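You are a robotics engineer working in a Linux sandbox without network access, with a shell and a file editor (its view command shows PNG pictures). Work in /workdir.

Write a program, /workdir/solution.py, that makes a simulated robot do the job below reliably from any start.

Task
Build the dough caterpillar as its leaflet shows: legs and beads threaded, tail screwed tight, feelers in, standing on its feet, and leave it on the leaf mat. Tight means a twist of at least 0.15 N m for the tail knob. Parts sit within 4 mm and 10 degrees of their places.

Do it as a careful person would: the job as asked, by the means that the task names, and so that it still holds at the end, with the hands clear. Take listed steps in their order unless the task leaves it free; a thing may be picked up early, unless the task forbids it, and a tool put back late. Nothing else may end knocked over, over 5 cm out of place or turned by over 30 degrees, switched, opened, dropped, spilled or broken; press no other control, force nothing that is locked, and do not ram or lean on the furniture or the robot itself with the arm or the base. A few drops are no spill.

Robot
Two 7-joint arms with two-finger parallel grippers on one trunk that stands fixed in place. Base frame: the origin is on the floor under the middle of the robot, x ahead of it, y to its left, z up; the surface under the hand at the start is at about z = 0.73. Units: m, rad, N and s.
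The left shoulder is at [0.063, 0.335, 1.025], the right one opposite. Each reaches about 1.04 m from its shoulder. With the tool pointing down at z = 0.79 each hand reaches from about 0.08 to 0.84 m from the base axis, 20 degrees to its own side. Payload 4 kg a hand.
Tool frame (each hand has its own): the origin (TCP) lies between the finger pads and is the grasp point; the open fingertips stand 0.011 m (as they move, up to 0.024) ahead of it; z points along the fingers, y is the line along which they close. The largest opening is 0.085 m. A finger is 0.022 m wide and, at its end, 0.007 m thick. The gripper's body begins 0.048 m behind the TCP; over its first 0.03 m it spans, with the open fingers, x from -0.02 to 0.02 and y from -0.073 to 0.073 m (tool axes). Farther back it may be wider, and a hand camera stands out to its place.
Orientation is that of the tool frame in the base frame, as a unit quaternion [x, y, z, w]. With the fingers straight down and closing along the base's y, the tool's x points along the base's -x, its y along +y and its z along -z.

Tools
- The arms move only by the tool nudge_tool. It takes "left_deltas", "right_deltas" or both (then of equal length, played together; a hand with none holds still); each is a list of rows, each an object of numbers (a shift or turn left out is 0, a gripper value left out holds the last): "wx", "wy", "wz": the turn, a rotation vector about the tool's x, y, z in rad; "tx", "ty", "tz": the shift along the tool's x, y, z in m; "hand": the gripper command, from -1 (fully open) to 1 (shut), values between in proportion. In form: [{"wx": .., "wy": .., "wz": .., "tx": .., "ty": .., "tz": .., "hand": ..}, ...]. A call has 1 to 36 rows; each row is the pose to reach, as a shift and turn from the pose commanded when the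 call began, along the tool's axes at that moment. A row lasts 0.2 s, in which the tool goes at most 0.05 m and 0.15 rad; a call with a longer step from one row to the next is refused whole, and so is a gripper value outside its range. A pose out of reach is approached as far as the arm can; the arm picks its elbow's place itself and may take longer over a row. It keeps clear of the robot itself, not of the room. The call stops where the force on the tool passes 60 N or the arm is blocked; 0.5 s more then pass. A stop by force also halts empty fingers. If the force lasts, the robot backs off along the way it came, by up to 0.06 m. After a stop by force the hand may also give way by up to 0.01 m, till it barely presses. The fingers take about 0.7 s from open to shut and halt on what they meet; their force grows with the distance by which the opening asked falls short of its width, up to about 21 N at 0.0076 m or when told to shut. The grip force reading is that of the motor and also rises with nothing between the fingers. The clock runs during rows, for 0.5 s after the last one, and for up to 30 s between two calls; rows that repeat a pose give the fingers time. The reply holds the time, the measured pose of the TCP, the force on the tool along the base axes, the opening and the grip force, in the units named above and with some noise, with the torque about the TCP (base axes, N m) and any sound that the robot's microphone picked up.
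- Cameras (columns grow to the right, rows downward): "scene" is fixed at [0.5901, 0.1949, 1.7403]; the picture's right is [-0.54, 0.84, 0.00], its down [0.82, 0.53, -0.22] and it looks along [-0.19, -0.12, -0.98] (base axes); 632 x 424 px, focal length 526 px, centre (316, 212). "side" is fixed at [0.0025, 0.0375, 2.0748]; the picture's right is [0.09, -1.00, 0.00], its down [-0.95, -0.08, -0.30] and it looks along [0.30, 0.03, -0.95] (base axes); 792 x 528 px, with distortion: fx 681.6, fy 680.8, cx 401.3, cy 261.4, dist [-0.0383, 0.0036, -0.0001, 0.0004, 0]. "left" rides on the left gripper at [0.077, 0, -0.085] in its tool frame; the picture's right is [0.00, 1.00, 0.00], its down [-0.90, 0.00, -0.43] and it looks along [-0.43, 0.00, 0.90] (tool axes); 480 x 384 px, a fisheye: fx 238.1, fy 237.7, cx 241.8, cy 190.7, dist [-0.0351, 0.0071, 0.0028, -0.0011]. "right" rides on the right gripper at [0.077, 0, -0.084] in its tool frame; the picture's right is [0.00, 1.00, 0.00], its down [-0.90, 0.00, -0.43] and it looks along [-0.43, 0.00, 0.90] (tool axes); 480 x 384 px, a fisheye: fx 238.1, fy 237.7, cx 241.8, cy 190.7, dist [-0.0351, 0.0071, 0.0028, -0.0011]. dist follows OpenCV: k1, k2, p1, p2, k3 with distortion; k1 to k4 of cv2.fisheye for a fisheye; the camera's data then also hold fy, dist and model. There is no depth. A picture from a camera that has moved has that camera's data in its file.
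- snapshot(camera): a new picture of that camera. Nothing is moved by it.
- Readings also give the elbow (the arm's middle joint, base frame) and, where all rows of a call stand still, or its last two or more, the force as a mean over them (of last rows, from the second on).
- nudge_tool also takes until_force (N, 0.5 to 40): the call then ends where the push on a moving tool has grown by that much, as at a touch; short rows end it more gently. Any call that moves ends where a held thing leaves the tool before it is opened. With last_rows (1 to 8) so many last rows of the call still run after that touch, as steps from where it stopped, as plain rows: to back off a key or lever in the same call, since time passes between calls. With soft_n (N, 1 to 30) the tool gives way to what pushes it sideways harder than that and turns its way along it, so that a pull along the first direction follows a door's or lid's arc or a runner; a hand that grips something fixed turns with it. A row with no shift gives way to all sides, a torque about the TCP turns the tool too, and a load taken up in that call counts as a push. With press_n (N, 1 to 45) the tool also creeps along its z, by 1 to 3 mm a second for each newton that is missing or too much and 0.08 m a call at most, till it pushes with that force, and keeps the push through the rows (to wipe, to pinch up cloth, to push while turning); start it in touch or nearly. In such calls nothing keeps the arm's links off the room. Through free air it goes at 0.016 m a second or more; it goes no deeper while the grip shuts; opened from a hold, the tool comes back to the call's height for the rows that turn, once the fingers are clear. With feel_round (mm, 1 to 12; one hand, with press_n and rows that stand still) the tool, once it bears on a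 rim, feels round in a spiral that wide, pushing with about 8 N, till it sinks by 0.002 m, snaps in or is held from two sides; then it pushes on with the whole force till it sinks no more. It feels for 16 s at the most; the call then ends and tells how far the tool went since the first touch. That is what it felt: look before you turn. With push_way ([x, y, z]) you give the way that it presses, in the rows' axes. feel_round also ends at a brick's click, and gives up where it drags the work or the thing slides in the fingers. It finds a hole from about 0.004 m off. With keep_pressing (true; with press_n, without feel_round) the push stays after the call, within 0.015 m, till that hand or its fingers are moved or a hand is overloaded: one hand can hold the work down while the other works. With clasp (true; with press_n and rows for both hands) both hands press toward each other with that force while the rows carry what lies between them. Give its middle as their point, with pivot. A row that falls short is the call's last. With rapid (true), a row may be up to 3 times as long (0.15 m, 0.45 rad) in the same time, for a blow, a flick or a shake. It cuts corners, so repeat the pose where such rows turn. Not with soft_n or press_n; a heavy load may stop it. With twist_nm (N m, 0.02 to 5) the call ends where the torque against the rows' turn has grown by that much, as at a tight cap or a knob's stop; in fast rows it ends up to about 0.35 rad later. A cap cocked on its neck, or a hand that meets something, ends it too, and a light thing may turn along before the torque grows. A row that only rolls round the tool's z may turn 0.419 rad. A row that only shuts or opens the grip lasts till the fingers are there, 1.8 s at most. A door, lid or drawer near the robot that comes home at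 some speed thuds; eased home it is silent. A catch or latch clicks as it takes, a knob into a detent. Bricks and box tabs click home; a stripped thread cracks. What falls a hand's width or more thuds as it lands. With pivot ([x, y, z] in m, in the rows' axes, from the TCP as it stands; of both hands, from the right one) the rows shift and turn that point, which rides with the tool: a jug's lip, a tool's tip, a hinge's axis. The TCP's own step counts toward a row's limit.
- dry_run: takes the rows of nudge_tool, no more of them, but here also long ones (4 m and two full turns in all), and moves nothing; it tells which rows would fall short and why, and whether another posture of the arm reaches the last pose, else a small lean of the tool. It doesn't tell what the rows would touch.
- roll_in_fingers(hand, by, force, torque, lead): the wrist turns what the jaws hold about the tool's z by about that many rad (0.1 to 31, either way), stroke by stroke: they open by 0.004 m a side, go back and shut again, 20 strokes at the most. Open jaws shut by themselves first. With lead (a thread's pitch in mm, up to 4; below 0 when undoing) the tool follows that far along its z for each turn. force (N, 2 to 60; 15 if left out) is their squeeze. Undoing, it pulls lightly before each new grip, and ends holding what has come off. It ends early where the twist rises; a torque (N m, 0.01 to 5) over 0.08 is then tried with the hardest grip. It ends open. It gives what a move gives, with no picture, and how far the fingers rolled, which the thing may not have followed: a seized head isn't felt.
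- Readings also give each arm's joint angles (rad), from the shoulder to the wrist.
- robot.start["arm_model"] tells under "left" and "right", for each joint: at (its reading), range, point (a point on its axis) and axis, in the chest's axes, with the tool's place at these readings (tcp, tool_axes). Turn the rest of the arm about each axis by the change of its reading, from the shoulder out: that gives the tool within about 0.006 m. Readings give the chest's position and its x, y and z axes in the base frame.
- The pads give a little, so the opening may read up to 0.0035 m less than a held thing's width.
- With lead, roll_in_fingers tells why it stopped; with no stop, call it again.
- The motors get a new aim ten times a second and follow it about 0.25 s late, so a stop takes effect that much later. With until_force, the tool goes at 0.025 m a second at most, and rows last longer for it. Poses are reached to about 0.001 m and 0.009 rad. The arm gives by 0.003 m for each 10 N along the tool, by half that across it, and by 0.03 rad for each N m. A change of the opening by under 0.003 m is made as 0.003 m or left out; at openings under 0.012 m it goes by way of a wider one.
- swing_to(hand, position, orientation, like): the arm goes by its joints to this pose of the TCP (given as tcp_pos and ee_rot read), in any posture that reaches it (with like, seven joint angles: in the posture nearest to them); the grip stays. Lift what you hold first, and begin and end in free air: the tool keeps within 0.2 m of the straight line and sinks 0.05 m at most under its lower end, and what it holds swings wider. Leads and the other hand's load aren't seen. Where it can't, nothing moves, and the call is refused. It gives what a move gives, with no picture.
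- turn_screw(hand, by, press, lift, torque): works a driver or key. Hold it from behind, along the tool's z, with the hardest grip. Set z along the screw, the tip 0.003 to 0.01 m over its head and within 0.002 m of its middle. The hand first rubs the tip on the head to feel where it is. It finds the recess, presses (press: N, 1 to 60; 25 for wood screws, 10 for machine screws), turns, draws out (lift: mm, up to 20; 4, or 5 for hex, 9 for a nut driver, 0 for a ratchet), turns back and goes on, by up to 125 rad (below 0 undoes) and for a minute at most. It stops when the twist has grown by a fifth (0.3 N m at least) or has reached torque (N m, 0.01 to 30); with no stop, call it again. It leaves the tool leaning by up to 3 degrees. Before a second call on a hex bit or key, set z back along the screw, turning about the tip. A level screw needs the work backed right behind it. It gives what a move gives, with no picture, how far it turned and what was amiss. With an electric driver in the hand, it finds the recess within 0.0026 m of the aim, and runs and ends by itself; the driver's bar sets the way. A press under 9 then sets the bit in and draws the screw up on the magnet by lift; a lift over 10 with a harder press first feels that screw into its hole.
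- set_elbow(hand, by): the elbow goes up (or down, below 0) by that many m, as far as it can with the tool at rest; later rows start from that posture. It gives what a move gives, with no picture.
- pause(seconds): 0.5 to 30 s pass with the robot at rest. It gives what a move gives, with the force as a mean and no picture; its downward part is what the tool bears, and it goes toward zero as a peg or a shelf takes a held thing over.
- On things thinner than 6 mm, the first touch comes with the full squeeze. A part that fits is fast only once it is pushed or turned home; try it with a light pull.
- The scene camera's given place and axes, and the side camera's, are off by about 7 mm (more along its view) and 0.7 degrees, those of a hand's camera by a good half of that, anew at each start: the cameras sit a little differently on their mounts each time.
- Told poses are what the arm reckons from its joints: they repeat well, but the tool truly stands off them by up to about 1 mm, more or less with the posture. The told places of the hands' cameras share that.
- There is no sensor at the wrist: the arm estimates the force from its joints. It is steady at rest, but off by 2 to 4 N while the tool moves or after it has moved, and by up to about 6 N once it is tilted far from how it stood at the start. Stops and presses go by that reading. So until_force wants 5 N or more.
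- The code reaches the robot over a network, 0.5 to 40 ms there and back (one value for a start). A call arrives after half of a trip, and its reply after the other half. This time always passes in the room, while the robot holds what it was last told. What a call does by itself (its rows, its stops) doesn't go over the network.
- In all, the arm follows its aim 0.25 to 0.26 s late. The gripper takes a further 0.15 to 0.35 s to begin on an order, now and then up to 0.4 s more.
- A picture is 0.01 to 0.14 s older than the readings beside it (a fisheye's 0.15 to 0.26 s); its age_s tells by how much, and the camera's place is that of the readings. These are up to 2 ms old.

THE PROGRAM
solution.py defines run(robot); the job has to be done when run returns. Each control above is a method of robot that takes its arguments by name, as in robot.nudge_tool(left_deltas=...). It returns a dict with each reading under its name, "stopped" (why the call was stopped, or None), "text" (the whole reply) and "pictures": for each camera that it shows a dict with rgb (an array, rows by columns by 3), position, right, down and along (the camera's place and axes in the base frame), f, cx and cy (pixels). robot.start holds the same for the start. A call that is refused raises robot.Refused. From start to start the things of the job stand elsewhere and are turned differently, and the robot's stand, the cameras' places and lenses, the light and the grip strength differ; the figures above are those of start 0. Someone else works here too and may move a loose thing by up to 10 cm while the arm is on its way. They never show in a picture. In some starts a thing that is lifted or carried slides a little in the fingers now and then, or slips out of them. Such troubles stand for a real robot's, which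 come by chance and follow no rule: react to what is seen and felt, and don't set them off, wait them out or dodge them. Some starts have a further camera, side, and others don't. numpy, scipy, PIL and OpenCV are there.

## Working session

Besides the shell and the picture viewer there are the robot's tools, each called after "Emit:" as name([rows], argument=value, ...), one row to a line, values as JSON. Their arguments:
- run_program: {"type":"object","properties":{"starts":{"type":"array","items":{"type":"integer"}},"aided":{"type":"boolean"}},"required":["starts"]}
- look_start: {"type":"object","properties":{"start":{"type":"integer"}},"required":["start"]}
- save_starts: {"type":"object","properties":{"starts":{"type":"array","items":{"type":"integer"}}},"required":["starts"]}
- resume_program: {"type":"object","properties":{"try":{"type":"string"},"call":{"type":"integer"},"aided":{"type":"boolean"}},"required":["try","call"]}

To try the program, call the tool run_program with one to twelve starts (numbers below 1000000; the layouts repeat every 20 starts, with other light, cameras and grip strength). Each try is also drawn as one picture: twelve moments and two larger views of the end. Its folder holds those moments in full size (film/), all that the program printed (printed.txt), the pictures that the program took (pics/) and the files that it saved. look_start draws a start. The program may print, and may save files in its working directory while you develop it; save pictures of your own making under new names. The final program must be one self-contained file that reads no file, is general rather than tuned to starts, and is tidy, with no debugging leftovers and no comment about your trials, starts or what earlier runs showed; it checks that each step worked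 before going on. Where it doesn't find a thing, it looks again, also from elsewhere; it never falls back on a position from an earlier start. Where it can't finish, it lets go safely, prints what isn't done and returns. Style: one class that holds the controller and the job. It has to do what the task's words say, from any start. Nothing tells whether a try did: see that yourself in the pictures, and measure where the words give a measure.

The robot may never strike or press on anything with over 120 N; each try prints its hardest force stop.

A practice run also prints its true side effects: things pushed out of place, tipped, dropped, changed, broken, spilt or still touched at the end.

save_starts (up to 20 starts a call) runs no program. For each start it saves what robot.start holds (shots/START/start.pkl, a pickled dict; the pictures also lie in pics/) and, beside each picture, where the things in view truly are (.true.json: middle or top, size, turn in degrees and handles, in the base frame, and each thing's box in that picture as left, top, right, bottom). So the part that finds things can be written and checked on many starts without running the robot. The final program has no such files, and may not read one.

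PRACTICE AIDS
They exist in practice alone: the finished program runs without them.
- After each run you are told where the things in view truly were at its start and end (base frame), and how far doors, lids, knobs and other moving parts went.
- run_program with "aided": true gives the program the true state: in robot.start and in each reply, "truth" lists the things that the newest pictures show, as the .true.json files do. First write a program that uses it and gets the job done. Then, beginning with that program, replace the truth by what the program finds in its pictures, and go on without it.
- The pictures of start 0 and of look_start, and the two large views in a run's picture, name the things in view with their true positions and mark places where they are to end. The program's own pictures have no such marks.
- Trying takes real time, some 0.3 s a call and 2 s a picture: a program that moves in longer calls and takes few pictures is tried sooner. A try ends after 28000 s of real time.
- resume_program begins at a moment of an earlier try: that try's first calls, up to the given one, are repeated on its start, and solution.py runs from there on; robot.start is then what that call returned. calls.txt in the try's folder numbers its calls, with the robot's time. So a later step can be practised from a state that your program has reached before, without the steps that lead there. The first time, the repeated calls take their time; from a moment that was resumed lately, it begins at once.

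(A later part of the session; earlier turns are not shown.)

```bash
cd /workdir && sed -n 470,835p solution.py
```

```text
        return 0.0
    return coloured(sample(view, (pixels - inset * normals)[None]), colour).mean()


# ------------------------------------------------------------------ finding things

def obstacle(xs, ys, zs, radius=0.0, slope=0.0, spots=()):
    """A box, given by ranges or single values, that is widened by the radius and may lean back.

    One that stands for a loose part has the spots where that part may be.
    """
    return Record(low=np.array([np.min(each) for each in (xs, ys, zs)]),
                  high=np.array([np.max(each) for each in (xs, ys, zs)]),
                  radius=radius, slope=slope, spots=spots)


def clearest(fits):
    return max(fits, key=lambda found: found[1], default=(None, 0.0))


def find_mount(view):
    """The camera's pose in the tool's frame, from the open gripper's outline, and the score."""
    view = from_tool(view)
    view.blanks = []
    seen, score = clearest(
        fit([view], posed(GRIPPER, inv(view.pose)), view.pose @ frame((0, 0, depth * MM)),
            (3, 3, 6, 0.4, 0.4, 0.4), (16, 12, 8, 5, 3, 2, 2, 2), view.pose[:3, :3], 0)
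        for depth in (-8, -4, 0, 4, 8))
    return view.pose @ inv(seen) @ view.pose, score


def find_mat(views):
    """The middle of the mat, with y along its length and x away from the robot."""
    greens = [patch.points[:, :2] for view in views for patch in patches(view, "green", MAT_TOP)
              if patch.width > 0.1]
    if not greens:
        return []
    hull = cv2.convexHull(np.concatenate(greens).astype(np.float32))
    shape = Record(**cv2.moments(hull))
    mat = upright((shape.m10 / shape.m00, shape.m01 / shape.m00, MAT_TOP),
                  np.arctan2(-2 * shape.mu11, shape.mu02 - shape.mu20) / 2)
    # In a glaring picture only the leaf shows, which is a little smaller than the mat.
    sides = np.ptp(hull[:, 0] @ mat[:2, :2], axis=0)
    return [mat] if np.allclose(sides, np.subtract(MAT, 0.015), atol=0.045) else []


def on_mat(mat, points, margin=0.0):
    return (abs(apply(inv(mat), points)[..., :2]) < np.divide(MAT, 2) - margin).all()


def find_leaflet(views, mat):
    """The leaflet as an obstacle: its print is the busiest stretch of the slope behind the mat."""
    foot, step = mat[0, 3] + MAT[0] / 2 + 0.025, 2 * MM
    ys, heights = np.meshgrid(np.arange(-0.4, 0.45, step), np.arange(0.02, 0.2, step))
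    grid = np.stack([foot + LEAFLET_SLOPE * heights, ys, TABLE + heights], axis=-1)
    busy = sum((abs(np.gradient(sample(view, project(view, grid)).sum(axis=2), axis=0)) > 0.08)
               .sum(axis=0) for view in views)
    window = np.ones(int((LEAFLET_WIDTH - 0.02) / step))
    middle, half = ys[0, np.argmax(np.convolve(busy, window, "same"))], LEAFLET_WIDTH / 2 + 0.01
    return obstacle((foot - LEAFLET_MARGIN, 2), (middle - half, middle + half),
                    (0, TABLE + LEAFLET_HEIGHT), slope=LEAFLET_SLOPE)


def is_print(leaflet, eye, point):
    """Whether a line of sight meets the leaflet before it gets to that point."""
    near, far = (x - leaflet.slope * (z - TABLE) - leaflet.low[0] - LEAFLET_MARGIN
                 for x, _, z in (eye, point))
    y = eye[1] + (point - eye)[1] * near / (near - far)
    return far > 0 and leaflet.low[1] < y < leaflet.high[1]


def find_column(views, count):
    """Where the colours of the standing rod, with so many parts on it, line up best."""
    bands = [(PARTS[kind].colour, place[2, 3]) for kind, place in zip(ORDER[:count], PLACES)]
    bands += [("wood", height) for height in np.arange(TOPS[count] + 10 * MM, ROD_TIP, 20 * MM)]
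    grid = np.stack(np.meshgrid(np.arange(0.25, 0.8, 3 * MM), np.arange(-0.4, 0.45, 3 * MM),
                                STANDING), axis=-1)[:, :, 0]
    votes = sum(coloured(sample(view, project(view, grid + height * UP)), colour).astype(float)
                for colour, height in bands for view in views)
    return grid.reshape(-1, 3)[np.argmax(cv2.blur(votes, (3, 3)))]


def body_guesses(views, count):
    """Poses that the head may have with so many parts on its rod, standing or lying."""
    yield from upright(find_column(views, count), TURNS if count else TURNS[:1])
    for view in views if count == len(ORDER) else ():
        for tail in sized_patches(view, PARTS["knob"], LYING):
            for middle in sized_patches(view, PARTS["red"], LYING):
                along = unit(tail.middle - middle.middle)
                yield tipped(tail.middle - PLACES[-1, 2, 3] * along, np.arctan2(along[1], along[0]))


def find_body(views, count, last):
    """The head's pose, with so many parts on its rod: where it last was, or else anywhere."""
    shape, slack = body_shape(count), (6, 6, 0.5, 0.1, 0.1, 6 if count else 0.1)
    expected = [] if last is None else last @ SPINS if count and stands(last) else [last]
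    for guesses in (expected, body_guesses(views, count)):
        pose, score = clearest(fit(views, shape, guess, slack) for guess in guesses)
        if score > 0.5:
            return [pose]
    return []


def is_there(views, part, pose):
    """Whether the views show that part at that pose."""
    pose, score = fit(views, part.shape, pose, (1, 1, 2, 1, 1, 2), (3, 2))
    shape = posed(part.shape, pose)
    return score > 0.4 and np.mean([cover(view, shape, part.colour) for view in views]) > 0.4


def has_feeler(views, place):
    """Whether the views show a feeler in that place, in which it may lean a little."""
    pose, score = fit(views, feeler(34), place, (4, 4, 2, 8, 8, 0.1))
    off, top = origin(inv(place) @ pose), posed(FEELER[:1], pose)
    return (score > 0.4 and norm(off[:2]) < 10 * MM and abs(off[2]) < 5 * MM
            and np.mean([cover(view, top, "red") for view in views]) > 0.4)


def sized_patches(view, part, z):
    return [patch for patch in patches(view, part.colour, z, part.patch[1])
            if part.patch[0] < patch.width < part.patch[1]]


def part_patches(view, part):
    """Where the patches that may be such a part put it: if it stands, and if it lies."""
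    eye = origin(view.pose)
    farther = (eye[2] - TABLE - part.lying) / (eye[2] - TABLE - part.standing)
    return [(patch.middle, eye + farther * (patch.middle - eye))
            for patch in sized_patches(view, part, TABLE + part.standing)]


def part_guesses(view, kind, mat):
    """For each patch that may be such a part: the shapes and poses that it may have."""
    part = PARTS[kind]
    for high, low in part_patches(view, part):
        if unit(origin(view.pose) - high)[2] < 0.5:
            continue
        high, low = np.array([high, low]) + (MAT_TOP - TABLE) * on_mat(mat, low[None]) * UP
        if kind == "leg":
            yield ([(LEG, upright(high - 10 * MM * toward(turn), turn)) for turn in TURNS]
                   + [(LEG, tipped(low, turn)) for turn in TURNS[:6]])
        elif kind == "feeler":
            yield ([(FEELER + BLOCK, upright(high, turn)) for turn in TURNS]
                   + [(FEELER, tipped(low, turn * DEG, 85 * DEG)) for turn in range(0, 360, 15)])
        else:
            yield ([(part.shape, upright(high))]
                   + [(part.shape, tipped(low, turn, tilt * DEG))
                      for turn in TURNS for tilt in (90, 55)[:1 + part.soft]])


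def fit_loose(views, part, shape, guess, mm, degrees, reaches=(8, 5, 3, 2)):
    """Fits a part that rests on the table. A bead may rest on its round side at any tilt."""
    turn = 0.1 if part.round and stands(guess) and shape is part.shape else degrees
    slack = (mm, mm, 0.4, 0.1, turn if part.soft else 0.1, turn)
    return fit(views, shape, guess, slack, reaches, level_axes(guess))


def find_parts(views, kind, mat, leaflet):
    """The poses of the loose parts of a kind that the views show."""
    part, found = PARTS[kind], []
    enough = 0.73 if part.soft else 0.6    # other roundish things can pass for a bead
    for view in views:
        for options in part_guesses(view, kind, mat):
            fits = [fit_loose([view], part, shape, guess, 8, 15) for shape, guess in options]
            # A lying part has fewer marks to match, so it has to fit by far the better.
            pose, score = clearest((pose, score * (1 if stands(pose) else 0.87))
                                   for pose, score in fits)
            if score > enough and not is_print(leaflet, origin(view.pose), origin(pose)):
                found.append((pose, score / norm(origin(pose) - origin(view.pose))))
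    poses = []
    for pose, _ in sorted(found, key=lambda each: -each[1]):
        if all(apart(pose, other) > part.radius for other in poses):
            poses.append(pose)
    return poses


def find_obstacles(views):
    """Cylinders round all that may be a loose part."""
    found = []
    for view, part in product(views, PARTS.values()):
        for high, low in part_patches(view, part):
            if all(norm((high - other.low)[:2]) > 10 * MM for other in found):
                found.append(obstacle(*high[:2], (0, TABLE + part.height), part.radius,
                                      spots=(high, low)))
    return found


# ------------------------------------------------------------------ the arms

JOINT_MARGINS = np.array([0.4, 0.3, 0.4, 0.25, 0.4, 0.25, 0.45])


def arm_model(start, hand):
    model, chest = start["arm_model"][hand], np.array(start["chest position"])
    turn = Rotation.from_matrix(np.transpose(model["tool_axes"])).as_rotvec()
    return Record(at=np.array(model["at"]), limits=np.transpose(model["range"]),
                  points=chest + model["point"], axes=unit(np.array(model["axis"])),
                  tool=frame(chest + model["tcp"], turn))


def forward(arm, joints):
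    """For rows of joint angles: the tool's pose, and each axis as a point and a direction."""
    links = frame(arm.points, (joints - arm.at)[..., None] * arm.axes) @ frame(-arm.points)
    for joint in range(1, 7):
        links[:, joint] = links[:, joint - 1] @ links[:, joint]
    return (links[:, -1] @ arm.tool, apply(links, arm.points[:, None])[:, :, 0],
            (links[..., :3, :3] @ arm.axes[..., None])[..., 0])


def follow(arm, joints, goals, steps=20):
    """Foresees straight moves from rows of joint angles to as many goals.

    Each move swings about the vertical by the way round that suits the arm better. Its strain
    is 0 for an arm at ease and 1 at a joint's limit.
    """
    count = len(joints)
    joints, goals = np.r_[joints, joints], np.r_[goals, goals]
    start = forward(arm, joints)[0]
    swing = wrap(heading_of(goals) - heading_of(start))
    swing[count:] -= np.copysign(2 * np.pi, swing[count:])
    strain, tools, bones = np.zeros(2 * count), [], []
    for share in np.minimum(np.arange(1, steps + 3) / steps, 1):
        tool, points, axes = forward(arm, joints)
        wanted = between(start, goals, swing, share)
        error = np.c_[origin(wanted) - origin(tool), turn_of(wanted @ inv(tool))]
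        slopes = np.concatenate([np.cross(axes, origin(tool)[:, None] - points), axes], axis=2)
        damped = slopes.swapaxes(1, 2) @ slopes + 1e-4 * np.eye(6)
        joints = joints + (slopes @ np.linalg.solve(damped, error[..., None]))[..., 0]
        room = np.minimum(joints - arm.limits[0], arm.limits[1] - joints)
        straight_elbow, straight_wrist = 1.5 - joints[:, 3] / 0.4, 0.6 - abs(joints[:, 5]) / 0.6
        strain = np.max([strain, (1 - room / JOINT_MARGINS).max(axis=1), straight_elbow,
                         straight_wrist], axis=0)
        tools.append(wanted)
        bones.append(points[:, 3:6])
    strain += norm(error[:, :3], axis=1) / 0.01
    effort = strain + 0.05 * abs(swing)
    rows = np.arange(count) + count * (effort[count:] + 0.2 < effort[:count])
    return Record(joints=joints[rows], swing=swing[rows], strain=strain[rows],
                  tools=np.stack(tools, axis=1)[rows], bones=np.stack(bones, axis=1)[rows])


def hand_balls(opening):
    """Balls that fill the hand from its fingertips to the wrist: x, y, z and radius."""
    half = opening / 2 / MM
    sides = [(x, half + 4, z, 6) for x in (-6, 6) for z in (17, 3)] + [
        (0, half + 8, -12, 12), (0, half + 14, -35, 18), (0, 50, -60, 24), (78, 8, -102, 27)]
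    middle = [(0, 0, -72, 24), (-36, 0, -100, 26), (45, 0, -110, 25), (0, 0, -120, 42),
              (0, 0, -170, 45), (0, 0, -220, 48), (0, 0, -265, 50)]
    return np.r_[sides, np.multiply(sides, (1, -1, 1, 1)), middle] * MM


def foresee(arm, joints, route, opening, obstacles, taken=None):
    """The joint angles after rows of routes, and a cost for their strain and their nearness.

    taken are the poses of the things that the routes are to pick up, which are no obstacles.
    """
    balls = hand_balls(opening)
    radii = np.r_[balls[:, 3], 0.095, 0.055, 0.055]   # with the elbow and the wrist's joints
    strain, cost, gaps = 0, 0, np.full((len(obstacles), len(joints)), np.inf)
    for goals in route:
        move = follow(arm, joints, goals)
        joints, strain = move.joints, np.maximum(strain, move.strain)
        cost += 0.06 * abs(move.swing) + norm(origin(goals) - origin(move.tools[:, 0]), axis=1)
        move.bones[:, :, 0, :2] -= 0.1 * move.tools[..., :2, 2]   # the elbow leans with the hand
        centres = np.concatenate([apply(move.tools, balls[:, :3]), move.bones], axis=2)
        for gap, each in zip(gaps, obstacles):
            sheared = centres - (centres[..., 2:] - TABLE) * (each.slope, 0, 0)
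            outside = np.maximum(each.low - sheared, sheared - each.high)
            beside, beyond = norm(np.maximum(outside[..., :2], 0), axis=-1), outside[..., 2]
            beside += np.minimum(outside[..., :2].max(axis=-1), 0) - each.radius
            distance = (np.hypot(np.maximum(beside, 0), np.maximum(beyond, 0))
                        + np.minimum(np.maximum(beside, beyond), 0))
            np.minimum(gap, (distance - radii).min(axis=(1, 2)), out=gap)
    for gap, each in zip(gaps, obstacles):
        for spot in () if taken is None else each.spots:
            gap[apart(taken, frame(spot)) < each.radius] = np.inf
        cost += 3 * np.maximum(1 - gap / 0.015, 0) ** 2
    return joints, cost + 4 * strain ** 2


# ------------------------------------------------------------------ the controller and the job

WIDE = 0.085                           # the fingers' greatest opening
CLEAR = 1.06                           # a height of the tool at which it passes over the rod
SIDE = 0.49                            # how far to the side any part of an arm may go
FAR = (0.6, SIDE - 0.1, CLEAR)         # how far ahead and aside the tool goes at that height
HOVER, LIFT = 0.12, 0.075              # over a grasp: for a look, and for carrying
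LEAN = 40 * DEG                        # at this lean the rod passes between the hand's parts
SLACK = 1.6 * MM                       # a change of the opening so small that the fingers stay put
ROD_ROOM = 45 * MM                     # how much of the rod fits under the palm of an upright hand
EASY, AWKWARD, RECKLESS = 3, 7, 15     # costs of a plan
# Where each hand rests and watches the table, and from where else it may look: x, y, heading.
LOOKOUTS = {"left": [(0.47, 0.32, -90), (0.55, 0.25, -180), (0.42, 0.22, 0)],
            "right": [(0.47, -0.17, 90), (0.55, -0.25, 180), (0.42, -0.10, 0)]}
REST_POSTURE = (0.4, 0.25, 0.5, 1.4, -0.1, 1.5, -1.5)
# Shifts in mm and turns in degrees with which a hole is felt for.
PROBES = [(0, 0, 0), (0, 0, 0), (1.5, 0, 0), (-1.5, 0, 0), (0, 1.5, 3), (0, -1.5, -3),
          (3, 0, -3), (-3, 0, 3)]
# From the middle of the mat: where the head stands, and where a part may be put in between.
WORK_SPOT = (-0.045, 0.06)
SPARE_SPOTS = [(0.055, -0.14), (-0.05, -0.14), (-0.18, 0.04), (-0.16, -0.16)]
PITCH = 1.25 * MM                      # of the tail's thread
THREAD, FREE_RUN = 41.0, 34.0          # how far the knob turns in all, and surely freely
STROKE = 3.3                           # how far the wrist turns it at one go
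TWIST = 0.21                           # N m, to which it is tightened
ATTEMPTS, PATIENCE = 70, 8             # steps in all, and setbacks at one point, before giving up
SETBACKS = (RuntimeError, ValueError, cv2.error)   # a step has failed, or a picture made no sense


def other(hand):
    return HANDS[1 - HANDS.index(hand)]


def overhead(pose):
    """The tool with its fingers down, high over a pose or as near to that as it reaches."""
    return aim(np.minimum(origin(at_height(pose, CLEAR)), FAR), heading_of(pose))


def grip_on(point, reach, lean=0.0):
    """A tool pose that has the point so many mm ahead of the TCP."""
    return aim(point, 0, lean) @ frame((0, 0, -reach * MM))


def workable(tool):
    """Whether the tool comes from above and closes level."""
    return tool[2, 2] < -0.55 and abs(tool[2, 1]) < 0.25


def errand_to(ends, depth, kind, grips, tolls=(0,)):
    """To take a kind of part by one of the grips, bring it to one of the ends and lower it so far.

    Each end has a toll: the cost of what remains to be done from there.
    """
    ways = PARTS[kind].ways
    return Record(kind=kind, grips=grips, depth=depth, tolls=np.repeat(tolls, len(ways)),
                  ends=np.concatenate([end @ ways for end in ends]))


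def errand_aside(places, kind, grips, tolls):
    """To put a part by in one of the places; one that lies may also be taken from above."""
    reach = max(12, 25 - PARTS[kind].lying / MM)
    across = [grip_on((0, 0, 0), reach, lean * DEG) for lean in (90, -90)]
    ends = [moved(place, LIFT * UP) for place in places]
    return errand_to(ends, LIFT, kind, grips + across, tolls)


# Tool poses in a part's frame. Legs and beads have leaning grips and straight ones.
LEG_GRIPS = ([aim((-12 * MM, 0, 20.3 * MM), 0, LEAN)],
             [aim((-7.5 * MM, 0, 19.5 * MM), heading) for heading in (0, np.pi)])
BEAD_GRIPS = [grip_on((0, 0, 0), 12, LEAN)], [grip_on((0, 0, 0), 9)]
KNOB_GRIP = grip_on((0, 0, 0), 13)
RIGHTING_GRIPS = [grip_on((0, 0, -4 * MM), 17.5, lean * DEG) for lean in (45, -45)]
FEELER_GRIPS = [grip_on((0, 0, 0), 13.5), aim((0, 0, 0), 0, 45 * DEG) @ frame((0.0064, 0, -0.0193))]
# The same in the head's frame, where the standing work is held from the side.
HEAD_GRIP = grip_on((0, 0, 2 * MM), 8, 50 * DEG)
TOE_GRIP = WAIST @ upright((0, 0, 0), np.pi) @ grip_on((-29.3 * MM, 0, 0), 6, 45 * DEG)
STAND_OFF = frame((0, 0, -0.11))               # from such a grip to a look at the work
FACING = {"left": 15 * DEG, "right": 0.0}      # the heading with which a hand faces the head

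# Where the work is held: its width there and the openings to which the fingers shut in turn, in
# mm, and the force that is enough. The head and the beads don't bear a hard grip.
HOLDS = {"head": (51, (45, 41.5), 11), "knob": (32, (0,), 0), "leg": (28, (0,), 0),
         "toes": (56, (46,), 0), "waist": (33, (37.2, 34, 30.8, 27.6), 4)}


class Builder:
```

```bash
cd /workdir && sed -n 835,1230p solution.py
```

```text
class Builder:
    """Controls both arms and builds the caterpillar."""

    def __init__(self, robot):
        self.robot, self.readings = robot, robot.start
        self.arms = {hand: arm_model(robot.start, hand) for hand in HANDS}
        self.aims = {hand: self.tool(hand) for hand in HANDS}   # the poses last commanded
        self.resting = set()
        self.mounts = {}               # each hand's camera in the frame of its tool
        self.views = []                # of the last survey
        self.tried = []                # the grasps begun since a part was last delivered
        self.weak = 0                  # how many of them gave too light a hold
        self.mistaken = []             # where a close look has shown no part
        self.mat = self.leaflet = None
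        self.body = None               # the head's pose
        self.squared = False           # whether the work has been seen to stand right
        self.count = 0                 # the parts on the rod
        self.turned = 0.0              # how far the knob is screwed on
        self.tight = False
        self.feelers = []              # the holes that have theirs

    # -------------------------------------------------------------- moving

    def tool(self, hand):
        turn = Rotation.from_quat(self.readings[f"{hand}_ee_rot"]).as_rotvec()
        return frame(self.readings[f"{hand}_tcp_pos"], turn)

    def joints(self, hand):
        return np.array([self.readings[f"{hand}_joint angles"]])

    def opening(self, hand):
        return self.readings[f"{hand}_gripper_width"]

    def call(self, name, **arguments):
        try:
            self.readings = getattr(self.robot, name)(**arguments)
        except self.robot.Refused as refusal:
            raise RuntimeError(f"{name} was refused: {refusal}") from refusal

    def play(self, hand, steps, exact=True, **options):
        """Runs rows of shifts and turns; returns "done", "touch" if one was felt for, or "alarm".

        The robot at times takes a light hold for a lost one. That is only an alarm so long as the
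        fingers stay apart; the next look at the load tells.
        """
        rows = [dict(zip(("tx", "ty", "tz", "wx", "wy", "wz"), map(float, step))) for step in steps]
        opening = self.opening(hand)
        self.resting.discard(hand)
        self.call("nudge_tool", **{f"{hand}_deltas": rows}, **options)
        wanted, tool = self.aims[hand] @ frame(steps[-1][:3], steps[-1][3:]), self.tool(hand)
        stopped = self.readings["stopped"]
        if not stopped and norm(origin(wanted) - origin(tool)) < 8 * MM:
            self.aims[hand] = between(wanted, tool, 0, 0 if options else 0.3)
            return "done"
        self.aims[hand] = tool
        if stopped and "as much as was asked" in stopped:
            return "touch"
        still_apart = self.opening(hand) > max(opening - 3 * MM, 0.035)
        if stopped and "left the tool" in stopped and still_apart:
            return "alarm"
        if stopped or exact:
            raise RuntimeError(stopped or f"the {hand} hand fell short")
        return "done"

    def move(self, hand, *goals, speed=0.2, spin=0.7, **options):
        """Takes the tool through the goals in straight lines; tells whether it felt a touch."""
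        pose, joints, path = self.aims[hand], self.joints(hand), []
        for goal in goals:
            foreseen = follow(self.arms[hand], joints, goal[None])
            swing = foreseen.swing[0]
            length, angle = difference(pose @ frame(turn=swing * pose[2, :3]), goal)
            rows = int(max(length / speed, (abs(swing) + angle) / spin) / 0.2) + 1
            path += [between(pose, goal, swing, (row + 1) / rows) for row in range(rows)]
            pose, joints = goal, foreseen.joints
        for _ in range(20):
            ahead = inv(self.aims[hand]) @ np.array(path[:36])
            steps = np.c_[origin(ahead), turn_of(ahead)]
            count = np.argmax(np.r_[norm(steps[:, 3:], axis=1) > 2.8, True])
            outcome = self.play(hand, steps[:count], **options)
            if outcome == "alarm":
                count = np.argmin([np.dot(difference(self.aims[hand], pose), (1, 0.3))
                                   for pose in path[:count]])
            path = path[count:]
            if outcome == "touch" or not path:
                return outcome == "touch"
        raise RuntimeError(f"the {hand} hand keeps being stopped")

    def travel(self, hand, goal):
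        self.move(hand, overhead(self.aims[hand]), overhead(goal), goal)

    def ease_in(self, hand, goal, force=10):
        """The last stretch to a grasp, on which nothing firm should be met."""
        if self.move(hand, goal, speed=0.018, until_force=force):
            raise RuntimeError(f"the {hand} hand met something on its way to a grasp")

    def grip(self, hand, opening):
        self.call("nudge_tool", **{f"{hand}_deltas": [{"hand": 1 - 2 * opening / WIDE}]})

    def go_to_lookout(self, hand, number=0):
        x, y, heading = LOOKOUTS[hand][number]
        goal = aim((x, y, CLEAR + 0.05), heading * DEG)
        self.move(hand, overhead(self.aims[hand]), goal, exact=False)
        self.grip(hand, WIDE)
        if number == 0:
            if (abs(self.joints(hand) - REST_POSTURE).max() > 0.7
                    or difference(self.aims[hand], goal)[0] > 0.01):
                quaternion = Rotation.from_matrix(goal[:3, :3]).as_quat()
                self.call("swing_to", hand=hand, position=origin(goal).tolist(),
                          orientation=quaternion.tolist(), like=list(REST_POSTURE))
                self.aims[hand] = goal
            self.resting.add(hand)

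    def rest(self):
        """Lets go and takes the hands back, up and away, the higher one first."""
        for hand in sorted(set(HANDS) - self.resting, key=lambda hand: -self.tool(hand)[2, 3]):
            self.grip(hand, min(self.opening(hand) + 0.018, WIDE))
            pose = self.aims[hand]
            back = pose @ frame((0, 0, -np.clip(CLEAR - pose[2, 3], 0, 0.05)))
            self.move(hand, back, placed(back, origin(overhead(back))), speed=0.12, exact=False)
            self.go_to_lookout(hand)

    # -------------------------------------------------------------- looking

    def look(self, hand):
        self.call("pause", seconds=0.5)
        picture = self.robot.snapshot(camera=hand)["pictures"][hand]
        return make_view(picture, self.tool(hand), self.opening(hand), self.mounts.get(hand))

    def calibrate(self, hand):
        """Finds how the hand's camera truly sits."""
        for number in range(len(LOOKOUTS[hand])):
            if number:
                self.go_to_lookout(hand, number)
            mount, score = find_mount(self.look(hand))
            if score > 0.35:
                self.mounts[hand] = mount
                return
        raise RuntimeError(f"the {hand} camera doesn't show its gripper clearly")

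    def search(self, name, finder):
        """What a finder makes of the survey, with more views from elsewhere if need be."""
        found = finder(self.views)
        for number, hand in product((1, 2), HANDS):
            if not found:
                self.go_to_lookout(hand, number)
                self.views.append(self.look(hand))
                self.go_to_lookout(hand)
                found = finder(self.views)
        if not found:
            raise RuntimeError(f"no {name} is to be seen")
        return found

    def survey(self):
        """Looks the table over and notes how far the work has got."""
        self.rest()
        for hand in HANDS:
            if hand not in self.mounts:
                self.calibrate(hand)
                self.rest()
        self.views = [self.look(hand) for hand in HANDS]
        if self.mat is None:
            self.mat = self.search("mat", find_mat)[0]
            self.leaflet = find_leaflet(self.views[:2], self.mat)
        body = self.search("head", lambda views: find_body(views, self.count, self.body))[0]
        distance, angle = (np.inf, np.inf) if self.body is None else difference(body, self.body)
        if distance > 10 * MM or angle > 10 * DEG:
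            self.body, self.squared = body, False
        elif distance > 3 * MM:
            self.body = placed(self.body, origin(body))
        if self.tight:
            self.body = body
            self.feelers = [hole for hole in range(2) if not stands(body)
                            and has_feeler(self.views[:2], self.feeler_place(hole))]
        else:
            self.count = min(self.count, len(ORDER) - 1)   # a loose knob may have come off again
            part, place = PARTS[ORDER[self.count]], body @ PLACES[self.count]
            lifts = np.arange(0, ROD_TIP - TOPS[self.count], 6 * MM)
            self.count += any(is_there(self.views[:2], part, moved(place, lift * UP))
                              for lift in lifts)

    def work_shape(self):
        """All that is put together so far, as it stands."""
        return posed(body_shape(self.count), self.body) + [
            each for hole in self.feelers for each in posed(FEELER, self.feeler_place(hole))]

    def loose(self, views):
        shape = self.work_shape()
        return [hiding(view, shape) for view in views]

    def feeler_place(self, hole):
        mouth = self.body @ frame(HOLES[hole], (0, -np.pi / 2, 0))
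        return mouth @ upright((STICK - HOLE_DEPTH) * UP, np.pi / 2)

    # -------------------------------------------------------------- taking and carrying

    def surroundings(self, hand):
        """What a hand has to keep clear of, but for the work itself."""
        x, y, _ = LOOKOUTS[other(hand)][0]
        other_arm = [obstacle(x, y, (CLEAR + 0.04, 2), 0.1), obstacle((0.1, x), y, (1.36, 2), 0.06)]
        return (find_obstacles(self.loose(self.views)) + other_arm
                + [self.leaflet, obstacle((0, 1), (SIDE, 2), (0, 2))]
                + [obstacle(*origin(self.feeler_place(hole))[:2], (0, LYING + 0.066), 7.5 * MM)
                   for hole in self.feelers])

    def work_obstacles(self):
        (x, y, z), tail = apply(self.body, np.outer((0, TOPS[-1]), UP))
        if not stands(self.body):
            return [obstacle((x, tail[0]), (y, tail[1]), (0, z + 0.027), 0.03)]
        return [obstacle(x, y, (0, z + TOPS[self.count]), 0.04),
                obstacle(x, y, (0, z + ROD_TIP), 0.015)]

    def plan(self, errand, poses):
        """The easiest way to run an errand with one of the loose parts at those poses.

        A straight grip is liked better than a leaning one, and a new grasp better than one that
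        closes along the same line as one that has failed.
        """
        part, ends = PARTS[errand.kind], errand.ends
        takes = [(pose @ same, grip)
                 for pose, same, grip in product(poses, part.symmetries, errand.grips)
                 if workable(pose @ same @ grip) and any(map(workable, ends @ grip))]
        if not takes:
            return Record(cost=np.inf, toll=0, pose=poses[0])
        parts, grips = (np.array(column) for column in zip(*takes))
        grasps, plans = parts @ grips, []
        costs = 2 * (1 + grips[:, 2, 2]) + sum(
            3 * (apart(grasps, failed) < 0.03) * (grasps[:, :3, 1] @ failed[:3, 1]) ** 2
            for failed in self.tried[-3:])
        for hand in HANDS:
            arm, around = self.arms[hand], self.surroundings(hand)
            everything = around + self.work_obstacles()
            joints, reach = foresee(arm, self.joints(hand).repeat(len(parts), axis=0),
                                    [overhead(grasps), moved(grasps, HOVER * UP), grasps],
                                    part.opening, everything, parts)
            choices = product(np.argsort(costs + reach)[:12], range(len(ends)), (0, 1))
            take, end, high = np.transpose([(take, end, high) for take, end, high in choices
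                                            if workable(ends[end] @ grips[take])])
            over = ends[end] @ grips[take]
            lifted = at_height(grasps[take], np.where(high, CLEAR, grasps[take, 2, 3] + LIFT))
            away = (origin(lifted) - origin(over)) * (1, 1, 0)
            beside = moved(over, unit(away) * np.minimum(norm(away, axis=1), 0.13)[:, None])
            route = [lifted, at_height(beside, lifted[:, 2, 3]), beside]
            joints, carry = foresee(arm, joints[take], route, part.gripped, everything, parts[take])
            joints, lower = foresee(arm, joints, [over, moved(over, -errand.depth * UP)],
                                    part.gripped, around, parts[take])
            leave = 4 * follow(arm, joints, overhead(over)).strain ** 2
            total = ((costs + reach)[take] + carry + np.maximum(lower, leave) + 0.5 * high
                     + errand.tolls[end])
            best = np.argmin(total)
            take, end = take[best], end[best]
            plans.append(Record(cost=total[best], toll=errand.tolls[end], hand=hand, part=part,
                                pose=parts[take], grip=grips[take], end=ends[end],
                                route=[poses[best] for poses in route]))
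        return min(plans, key=lambda plan: plan.cost)

    def fetch(self, errand, poses):
        """Picks up one of the loose parts, in a way that suits the errand. Returns the load."""
        kind, part = errand.kind, PARTS[errand.kind]
        for _ in range(3):
            load = self.plan(errand, poses)
            if load.cost >= load.toll + RECKLESS:
                raise RuntimeError(f"there is no safe way to take the {kind}")
            hand = load.hand
            if other(hand) not in self.resting:
                self.go_to_lookout(other(hand))
            self.tried.append(load.pose @ load.grip)
            self.travel(hand, moved(load.pose @ load.grip, HOVER * UP))
            self.grip(hand, part.opening)
            views = self.loose([self.look(hand)])
            poses = find_parts(views, kind, self.mat, self.leaflet)
            if not poses:
                self.mistaken.append(load.pose)
                raise RuntimeError(f"the {kind} is no longer where it was")
            for pose in poses:
                same = min(pose @ part.symmetries, key=lambda each: difference(each, load.pose)[1])
                if np.all(difference(same, load.pose) < np.array([15 * MM, 20 * DEG])):
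                    load.pose = same
                    return self.pick_up(load, views)
        raise RuntimeError(f"the {kind} isn't found the same twice")

    def pick_up(self, load, views):
        hand, part = load.hand, load.part
        load.pose, _ = fit_loose(views, part, part.shape, load.pose, 2, 8, (8, 5, 3, 2, 2))
        self.move(hand, moved(load.pose @ load.grip, 0.04 * UP))
        self.ease_in(hand, load.pose @ load.grip)
        near = self.loose([self.look(hand)])   # from here a neighbour may hide the part
        pose, _ = fit_loose(views + near, part, part.shape, load.pose, 1, 4, (4, 3, 2, 2))
        if fit(near, part.shape, pose, (1, 1, 0.5, 0.1, 0.1, 1), (3, 2))[1] > 0.35:
            load.pose = pose
            self.move(hand, pose @ load.grip, speed=0.02)
        close = self.ease_over if part.soft and stands(load.pose) else self.grip
        close(hand, part.squeeze - part.soft * 0.5 * MM * min(self.weak, 3))
        if self.grip_force(hand) < max(0.9 - 0.1 * self.weak, 0.5) or not self.spans(load):
            self.weak += 1
            raise RuntimeError(f"the {hand} hand doesn't get hold of its part")
        load.held = placed(inv(load.grip), origin(inv(self.tool(hand)) @ load.pose) * (1, 0, 1))
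        return load

    def ease_over(self, hand, opening):
        """Takes a bead without shutting on it: the fingers are set above it and slid down over it.

        Jaws that are held a millimetre wider than asked press hard enough to crush dough. Asking
        for a little more than they stand at leaves them room to give.
        """
        grasp = self.aims[hand]
        self.move(hand, moved(grasp, 0.03 * UP), speed=0.06)
        self.grip(hand, opening)
        self.grip(hand, opening + SLACK)
        self.ease_in(hand, grasp, 14)

    def grip_force(self, hand):
        """The mean force of the fingers, once they have come to rest."""
        forces = []
        for _ in range(4):
            self.call("pause", seconds=0.5)
            forces.append(self.readings[f"{hand}_finger_force"])
        return np.mean(forces[1:])

    def spans(self, load):
        return 0 < self.opening(load.hand) - load.part.gripped < 8 * MM

    def holds(self, load, view):
        """Whether the part is in the fingers; a soft one doesn't halt them, and has to be seen."""
        part = load.part
        shape = posed(part.shape, view.tool @ load.held)
        return self.spans(load) and (not part.soft or cover(view, shape, part.colour, 20) > 0.4)

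    def look_at_load(self, load, shape=None):
        """Notes how the part sits in the fingers; returns the view of all else."""
        view = self.look(load.hand)
        if not self.holds(load, view):
            raise RuntimeError(f"the {load.hand} hand has lost its part")
        shape, near, held = shape or load.part.shape, from_tool(view), load.held
        roll, tilt = load.part.sway
        steady, score = fit([near], shape, held, (0.2, 0.2, 0.2, roll, 0.5, 0.3),
                            (3 * roll, 3, 2, 2), held[:3, :3])
        fits = [fit([near], shape, held @ frame(turn=pitch * held[1, :3]),
                    (1, 0.5, 3, roll, tilt, 1), (14, 8, 5, 3, 2, 2), held[:3, :3])
                for pitch in np.array([0, -4, 4, -8, 8]) / 3 * tilt * DEG]
        load.held, _ = max(fits + [(steady, score + 0.08)],
                           key=lambda found: evidence(near, shape, *found))
        return hiding(view, posed(shape, view.tool @ load.held))

    def look_from_both_sides(self, load):
        """Two views from beside the load's end, the first from the side that the hand is on."""
        over = load.end @ inv(load.held)
        side = np.copysign(0.05, (inv(over) @ self.aims[load.hand])[1, 3])
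        views = []
        for shift in (side, -side):
            self.move(load.hand, load.end @ inv(load.held) @ frame((0, shift, 0)), speed=0.1)
            views.append(self.look_at_load(load))
        return views

    def deliver(self, load, placing):
        """Carries the load to its end and places it; where that fails, it is put back."""
        try:
            self.move(load.hand, *load.route, speed=0.15)
            placing(load)
            self.tried, self.weak = [], 0
        except SETBACKS:
            if self.holds(load, self.look(load.hand)):
                tool = self.aims[load.hand]
                end = load.end @ load.grip
                if apart(tool, end) < 0.08:
                    self.move(load.hand, at_height(tool, end[2, 3]), *load.route[:0:-1], speed=0.1)
                self.move(load.hand, load.route[0], speed=0.1)
                self.set_down(load, load.pose)
            raise

    def set_down(self, load, pose):
        end = pose @ inv(load.held)
        self.move(load.hand, at_height(end, self.aims[load.hand][2, 3]), moved(end, 0.012 * UP),
                  speed=0.1)
        self.move(load.hand, moved(end, 0.5 * MM * UP), until_force=6)

    def find_loose(self, kind):
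        """The loose parts of a kind. Mistaken places are passed over while others are found."""
        mistaken, self.mistaken = self.mistaken, []
        poses = self.search(f"loose {kind}", lambda views: [
            pose for pose in find_parts(self.loose(views), kind, self.mat, self.leaflet)
            if all(apart(pose, place) > 15 * MM for place in mistaken)])
        self.mistaken = mistaken
        return poses

    def spare_places(self, kind, poses):
        """The poses in which a part can be put by; one that lies may also be laid another way."""
        part = PARTS[kind]
        ways = [] if kind == "feeler" else [frame(part.standing * UP)]
        if not all(map(stands, poses)):
            ways += [tipped(part.lying * UP, heading * DEG) for heading in (-90, -135, 180)]
        things = find_obstacles(self.loose(self.views)) + self.work_obstacles()
        places = []
        for x, y in SPARE_SPOTS:
            spot = self.mat @ frame((x, y, 0))
            point = origin(spot)
            if all(norm((np.clip(point, each.low, each.high) - point)[:2]) > each.radius + 0.04
```

```bash
cd /workdir && sed -n 1230,1600p solution.py
```

```text
            if all(norm((np.clip(point, each.low, each.high) - point)[:2]) > each.radius + 0.04
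                   for each in things):
                spot = at_height(spot, MAT_TOP if on_mat(self.mat, point[None]) else TABLE)
                places += [spot @ way for way in ways]
        return places

    def hemmed_in(self, load):
        return (load.cost > load.toll + AWKWARD and stands(self.body)
                and apart(load.pose, self.body) < 0.16)

    def put_by(self, errand, poses):
        """Takes a part to a spare place; where the work is in the way, that is moved first."""
        def stand(load):
            self.look_at_load(load)
            self.set_down(load, moved(load.end, -errand.depth * UP))

        load = self.plan(errand, poses)
        away = np.copysign(0.09, self.body[1, 3] - load.pose[1, 3])
        if self.hemmed_in(load) and self.move_work(moved(self.body, (0, away, 0))):
            self.survey()
        self.deliver(self.fetch(errand, poses), stand)

    def bring(self, errand, grips, placing):
        """Runs an errand, unless the part had better be put by first, with one of those grips."""
        kind, poses = errand.kind, self.find_loose(errand.kind)
        load, places = self.plan(errand, poses), self.spare_places(kind, poses)
        if load.cost > EASY and places:
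            tolls = [self.plan(errand, [place]).cost for place in places]
            aside = errand_aside(places, kind, grips, tolls)
            if self.hemmed_in(load) or self.plan(aside, poses).cost < load.cost:
                return self.put_by(aside, poses)
        self.deliver(self.fetch(errand, poses), placing)

    # -------------------------------------------------------------- the standing rod

    def work_spot(self):
        """Where the work stands: feet ahead till the legs are on, then to the robot's right."""
        return self.mat @ upright((*WORK_SPOT, HEAD_BACK), -np.pi / 2 * (self.count >= LEGS_ON))

    def tail_place(self):
        """The knob's pose on the rod, as far as it is screwed on."""
        return moved(PLACES[-1], (THREAD - self.turned) * PITCH / (2 * np.pi) * UP)

    def find_top(self, views):
        """Corrects the head's place by the tip of its rod, or by the knob on it."""
        if self.count == len(ORDER):
            top, shape = self.tail_place(), KNOB
        else:
            colour = "pale" if ORDER[self.count] == "knob" else "wood"
            top = frame((0, 0, ROD_TIP))
            shape = posed(rod(TOPS[self.count] / MM + 2, colour), inv(top))
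        seen, score = fit(views, shape, self.body @ top, (3, 3, 1, 0.3, 0.3, 0.3))
        if score < 0.35:
            raise RuntimeError("the rod isn't where it was")
        self.body = moved(self.body, (origin(seen) - origin(self.body @ top)) * (1, 1, 0))

    def on_head(self, heading):
        """The tool's pose when it grips the standing head with that heading."""
        return upright(origin(self.body), heading) @ HEAD_GRIP

    def face_work(self, hand, grasp):
        """Brings a hand near a side grasp and corrects the work's place. Returns the view."""
        self.travel(hand, grasp @ STAND_OFF)
        view = self.look(hand)
        slack = (1, 3, 0.5, 0.1, 0.1, 3 if self.count else 0.1)
        self.body, score = fit([view], body_shape(self.count), self.body, slack,
                               axes=level_axes(grasp))
        if score < 0.45:
            raise RuntimeError("the head isn't where it was")
        return view

    def find_turn(self, hand):
        """Finds how the head is turned about its rod; holes that don't show face elsewhere."""
        view = self.face_work(hand, self.on_head(FACING[hand]))
        fits = [fit([view], MOUTHS, guess, (0.1, 0.1, 0.7, 0.1, 0.1, 4), (4, 2, 2))
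                for guess in upright(origin(self.body), np.arange(-40, 41, 5) * DEG)]
        body, score = max(fits, key=lambda found: evidence(view, MOUTHS, *found))
        self.body = upright(origin(self.body), heading_of(body) if score > 0.65 else 65 * DEG)

    def take_from_side(self, hand, grip, name):
        """Grips the standing work by its head or its toes."""
        self.face_work(hand, self.body @ grip)
        self.move(hand, self.body @ grip @ frame((0, 0, -0.04)), speed=0.1)
        self.ease_in(hand, self.body @ grip)
        self.close_on(hand, name)

    def take_top(self, hand):
        """Grips the leg or the knob that is uppermost on the standing rod. Returns the grip."""
        kind = ORDER[self.count - 1]
        grip = (self.tail_place() @ KNOB_GRIP if kind == "knob"
                else PLACES[self.count - 1] @ LEG_GRIPS[1][1])
        over = moved(grip, 0.06 * UP)
        self.travel(hand, self.body @ over)
        self.grip(hand, PARTS[kind].opening + 7 * MM)
        self.find_top([self.look(hand)])
        self.move(hand, self.body @ over)
        self.ease_in(hand, self.body @ grip)
        self.close_on(hand, kind)
        return grip

    def close_on(self, hand, name):
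        width, openings, enough = HOLDS[name]
        for opening in openings:
            self.grip(hand, opening * MM)
            if self.readings[f"{hand}_finger_force"] > enough:
                break
        if not -3.5 < self.opening(hand) / MM - width < 5:
            raise RuntimeError(f"the fingers missed the {name}")

    def shift_work(self, hand, grip, goal, lift=4 * MM):
        """Brings the gripped work to another place on the mat, just clear of it."""
        start, end = self.aims[hand], at_height(goal @ grip, self.aims[hand][2, 3])
        self.move(hand, moved(start, lift * UP), speed=0.02)
        self.move(hand, moved(end, lift * UP), speed=0.04, spin=0.4)
        self.move(hand, end, speed=0.01)
        self.body = goal

    def move_work(self, goal):
        """Takes the standing work by its head to another place, if there is room for a hand."""
        self.rest()
        most = 45 if self.count else 165    # farther round, the feet are in the fingers' way
        headings = heading_of(self.body) + np.arange(-most, most + 1, 15) * DEG
        grasps = self.on_head(headings)
        ends = goal @ inv(self.body) @ grasps
        route = [overhead(grasps @ STAND_OFF), grasps @ STAND_OFF, grasps,
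                 ends, ends @ STAND_OFF, overhead(ends @ STAND_OFF)]
        cost, hand, heading = min(
            (cost, hand, heading) for hand in HANDS for cost, heading in zip(
                foresee(self.arms[hand], self.joints(hand).repeat(len(grasps), axis=0), route,
                        WIDE, self.surroundings(hand))[1], headings))
        if cost < AWKWARD:
            self.squared, grip = False, inv(self.body) @ self.on_head(heading)
            self.take_from_side(hand, grip, "head")
            self.shift_work(hand, grip, goal)
        return cost < AWKWARD

    def set_head(self):
        """Brings the work to its spot, or turns it there, until it is seen to stand right."""
        spot = self.work_spot()
        if not self.count:
            self.find_turn("left" if self.body[1, 3] > 0 else "right")
        distance, angle = difference(self.body, spot)
        if distance < 0.02 and angle < 12 * DEG:
            self.squared = True
        elif distance < 0.02 and self.count == LEGS_ON:
            self.shift_work("left", self.take_top("left"), placed(spot, origin(self.body)), 0)
        elif not self.move_work(spot):
            self.squared = angle < 45 * DEG

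    # -------------------------------------------------------------- legs and beads

    def to_rod(self, grips):
        """The errand that brings the next part onto the rod."""
        kind = ORDER[self.count]
        height = ROD_TIP + PARTS[kind].standing + 10 * MM
        depth = height - PLACES[self.count, 2, 3]
        return errand_to([self.body @ frame(height * UP)], depth, kind, grips)

    def sinks(self, load, level):
        """Lowers the part; tells whether it got to that level, or was halted or slid instead."""
        rest = (self.aims[load.hand] @ load.held)[2, 3] - level
        self.move(load.hand, moved(self.aims[load.hand], -rest * UP), speed=0.012, until_force=6)
        self.look_at_load(load)
        return (self.tool(load.hand) @ load.held)[2, 3] < level + 3 * MM

    def feel_onto_rod(self, load, depths):
        """Finds the rod's tip and lowers the part, by stages, so many mm past it."""
        hand = load.hand
        self.find_top(self.look_from_both_sides(load))
        tip = origin(self.body) + (ROD_TIP + load.part.standing) * UP
        for x, y, turn in PROBES:
            spot = upright(tip + np.array([x, y, 0]) * MM, heading_of(load.end) + turn * DEG)
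            self.move(hand, moved(spot @ inv(load.held), 8 * MM * UP), speed=0.05)
            self.look_at_load(load)
            start = spot @ inv(load.held)
            self.move(hand, moved(start, 4 * MM * UP), speed=0.02)
            if all(self.sinks(load, tip[2] - depth * MM) for depth in depths):
                return
            self.move(hand, at_height(self.aims[hand], start[2, 3] + 8 * MM), speed=0.03)
        raise RuntimeError("the part doesn't go onto the rod")

    def thread(self):
        """Threads the next leg or bead and takes it down to the one before."""
        kind, place = ORDER[self.count], (self.body @ PLACES[self.count])[2, 3]
        leaning, straight = LEG_GRIPS if kind == "leg" else BEAD_GRIPS
        high_up = (PLACES[self.count] @ straight[0])[2, 3] > ROD_TIP - ROD_ROOM

        def lower(load):
            hand = load.hand
            self.feel_onto_rod(load, (6, 27))
            for _ in range(3):
                rest = (self.aims[hand] @ load.held)[2, 3] - place - 1.5 * MM
                if rest > 3 * MM:
                    self.move(hand, moved(self.aims[hand], -rest * UP), until_force=8)

        grips = leaning + straight
        self.bring(self.to_rod(grips if high_up else leaning), grips, lower)

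    # -------------------------------------------------------------- the tail

    def put_on_knob(self):
        """Sets the knob on the rod's tip, at the start of the thread."""
        self.turned = 0.0
        self.bring(self.to_rod([KNOB_GRIP]), [KNOB_GRIP] + RIGHTING_GRIPS,
                   lambda load: self.feel_onto_rod(load, (7,)))

    def roll(self, hand, angle, sink=0.0):
        """Turns the tool about its own axis."""
        shares = np.linspace(0, 1, int(abs(angle) / 0.4) + 2)[1:]
        self.play(hand, np.outer(shares, (0, 0, sink, 0, 0, angle)))

    def run_knob_down(self, hand):
        """Screws the gripped knob on in long strokes, for as far as it surely runs freely."""
        while self.turned + STROKE < FREE_RUN:
            self.turned += STROKE
            self.roll(hand, STROKE, STROKE * PITCH / (2 * np.pi))
            self.grip(hand, 0.042)
            self.roll(hand, -STROKE)
            self.close_on(hand, "knob")

    def tighten_knob(self, hand):
        """Rolls the knob on until it has twice in a row held against the twist."""
        centred, held = self.aims[hand], 0
        for _ in range(8):
            self.call("roll_in_fingers", hand=hand, by=10, force=15, torque=TWIST, lead=PITCH / MM)
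            text, tool = self.readings["text"], self.tool(hand)
            if "hold nothing" in text:
                raise RuntimeError("the fingers lost the knob")
            held = held + 1 if "rose to the torque" in text else 0
            self.aims[hand] = tool
            height = max(tool[2, 3], (self.body @ PLACES[-1] @ KNOB_GRIP)[2, 3])
            self.move(hand, aim(origin(at_height(centred, height)), heading_of(tool)), speed=0.02)
            if held == 2:
                self.turned, self.tight = THREAD, True
                return
        raise RuntimeError("the knob doesn't get tight")

    def screw_tail(self):
        """The right hand holds the middle pair of legs while the left one screws the knob on."""
        self.take_from_side("right", TOE_GRIP, "toes")
        self.take_top("left")
        self.run_knob_down("left")
        self.tighten_knob("left")

    def lay_down(self):
        """Tips the caterpillar onto its feet by the knob and slides it to the mat's middle."""
        hand = "right"
        self.shift_work(hand, self.take_top(hand),
                        self.mat @ upright((0, WORK_SPOT[1], HEAD_BACK), -np.pi / 2))
        pinch, path = PLACES[-1, 2, 3] - 4.5 * MM, []
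        for tilt in np.linspace(0, np.pi / 2, 31):
            # It rolls over the rim of the head, then on the head itself, then on the first feet.
            cos, sin = np.cos(tilt), np.sin(tilt)
            height = 21 * cos + 17 * sin if tilt < 39 * DEG else max(27, 34 * sin - 21 * cos)
            head = np.array([22 * tilt, 0, height - 21]) * MM
            path.append(self.body @ grip_on(head + (pinch * sin, 0, pinch * cos), 17,
                                            -min(tilt, np.pi / 4)))
        self.move(hand, *path, speed=0.08, spin=0.3)
        slide = origin(self.final_place()) - origin(self.body @ frame(head))
        self.move(hand, moved(self.aims[hand], slide), speed=0.04)
        self.body = self.final_place()

    def final_place(self, heading=-np.pi / 2):
        """The head's pose when the caterpillar stands on the middle of the mat."""
        middle = tipped((LYING - MAT_TOP) * UP, heading)
        return self.mat @ middle @ frame((HEAD_BACK - TOPS[-1]) / 2 * UP)

    def carry_onto_mat(self):
        """Takes the caterpillar by its middle pair of legs and stands it on the mat again."""
        hand = "left" if (self.body @ WAIST)[1, 3] > 0 else "right"
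        grips = WAIST @ frame(turn=(0, -np.pi / 2, 0)) @ aim(14 * MM * UP, np.array([0, np.pi]))
        grip = min(grips, key=lambda grip: difference(self.body @ grip, self.aims[hand])[1])
        goal = min(map(self.final_place, (-np.pi / 2, np.pi / 2)),
                   key=lambda goal: difference(goal, self.body)[1])
        self.travel(hand, moved(self.body @ grip, 0.08 * UP))
        self.grip(hand, 0.065)
        self.find_holes([self.look(hand)])
        self.move(hand, moved(self.body @ grip, 0.04 * UP))
        self.ease_in(hand, self.body @ grip)
        self.close_on(hand, "waist")
        self.shift_work(hand, grip, goal, 15 * MM)

    # -------------------------------------------------------------- the feelers

    def find_holes(self, views):
        """Corrects the lying head's place by close views, and its roll by the holes that show."""
        body, score = fit(views, body_shape(self.count), self.body, (3, 3, 0.7, 0.1, 0.1, 1))
        if score < 0.35:
            raise RuntimeError("the caterpillar isn't where it was")
        axes = body[:3, :3]
        body, _ = fit(views, HEAD, body, (0.5, 0.5, 0.5, 0.1, 0.1, 6), axes=axes)
        self.body, _ = fit(views, MOUTHS, body, (0.3, 0.3, 1, 0.1, 0.1, 3), (4, 3, 2, 2), axes)

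    def add_feeler(self):
        """Puts a feeler into a free hole, the nearer one first."""
        hole = min({0, 1} - set(self.feelers), key=lambda hole: self.feeler_place(hole)[0, 3])

        def insert(load):
            hand = load.hand
            spin = frame(turn=turn_of(inv(self.feeler_place(hole)) @ load.end))
            self.find_holes(self.look_from_both_sides(load))
            place, foot = self.feeler_place(hole) @ spin, frame(-STICK * UP)
            down = -place[:3, 2]
            for x, y, _ in PROBES:
                ready = place @ frame((x * MM, y * MM, HOLE_DEPTH + 5 * MM))
                self.move(hand, ready @ inv(load.held), speed=0.05)
                self.look_at_load(load)
                self.move(hand, ready @ inv(load.held), speed=0.02)
                self.move(hand, moved(self.aims[hand], 12 * MM * down), speed=0.01, until_force=5)
                self.look_at_load(load, feeler(45))   # the rest of the stick should be in the hole
                *aside, rest = origin(inv(place @ foot) @ self.tool(hand) @ load.held @ foot)
                if norm(aside) < 6 * MM and rest < HOLE_DEPTH - 4 * MM:
                    self.move(hand, moved(self.aims[hand], rest * down), speed=0.01, until_force=5)
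                    return
                self.move(hand, moved(self.aims[hand], -0.014 * down), speed=0.03)
            raise RuntimeError("the feeler doesn't go into its hole")

        errand = errand_to([self.feeler_place(hole) @ frame(2 * HOLE_DEPTH * UP)], 2 * HOLE_DEPTH,
                           "feeler", FEELER_GRIPS)
        self.bring(errand, FEELER_GRIPS, insert)

    # -------------------------------------------------------------- the job

    def steps_left(self):
        """What is still to be done, in order, each with the method that does it."""
        upright_yet = self.body is None or stands(self.body)
        astray = not upright_yet and not on_mat(
            self.mat, apply(self.body, np.outer((0, TOPS[-1] - 0.01), UP)), 0.035)
        askew = not self.squared or difference(self.body, self.work_spot())[1] > 45 * DEG
        steps = [(askew and not self.tight, "setting up the head", self.set_head),
                 (self.count < len(ORDER) - 1, "threading the legs and beads", self.thread),
                 (self.count < len(ORDER), "putting on the tail knob", self.put_on_knob),
                 (not self.tight, "screwing the tail tight", self.screw_tail),
                 (upright_yet, "standing it on its feet", self.lay_down),
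                 (astray, "bringing it onto the mat", self.carry_onto_mat),
                 (len(self.feelers) < 2, "putting in the feelers", self.add_feeler)]
        return [(name, step) for due, name, step in steps if due]

    def build(self):
        """Does step after step; the survey between them shows whether each has worked."""
        setbacks = Counter()
        for _ in range(ATTEMPTS):
            try:
                self.survey()
                if not self.steps_left():
                    print("The caterpillar is built and stands on the mat.")
                    return
                self.steps_left()[0][1]()
            except SETBACKS as setback:
                print(f"Setback: {setback}.")
                self.squared = False
                setbacks[self.count, self.tight, len(self.feelers)] += 1
                if max(setbacks.values()) == PATIENCE:
                    break
        try:
            self.rest()
        except SETBACKS as setback:
            print(f"Setback: {setback}.")
        print("Not done:", ", ".join(name for name, _ in self.steps_left()))


def run(robot):
    Builder(robot).build()
```

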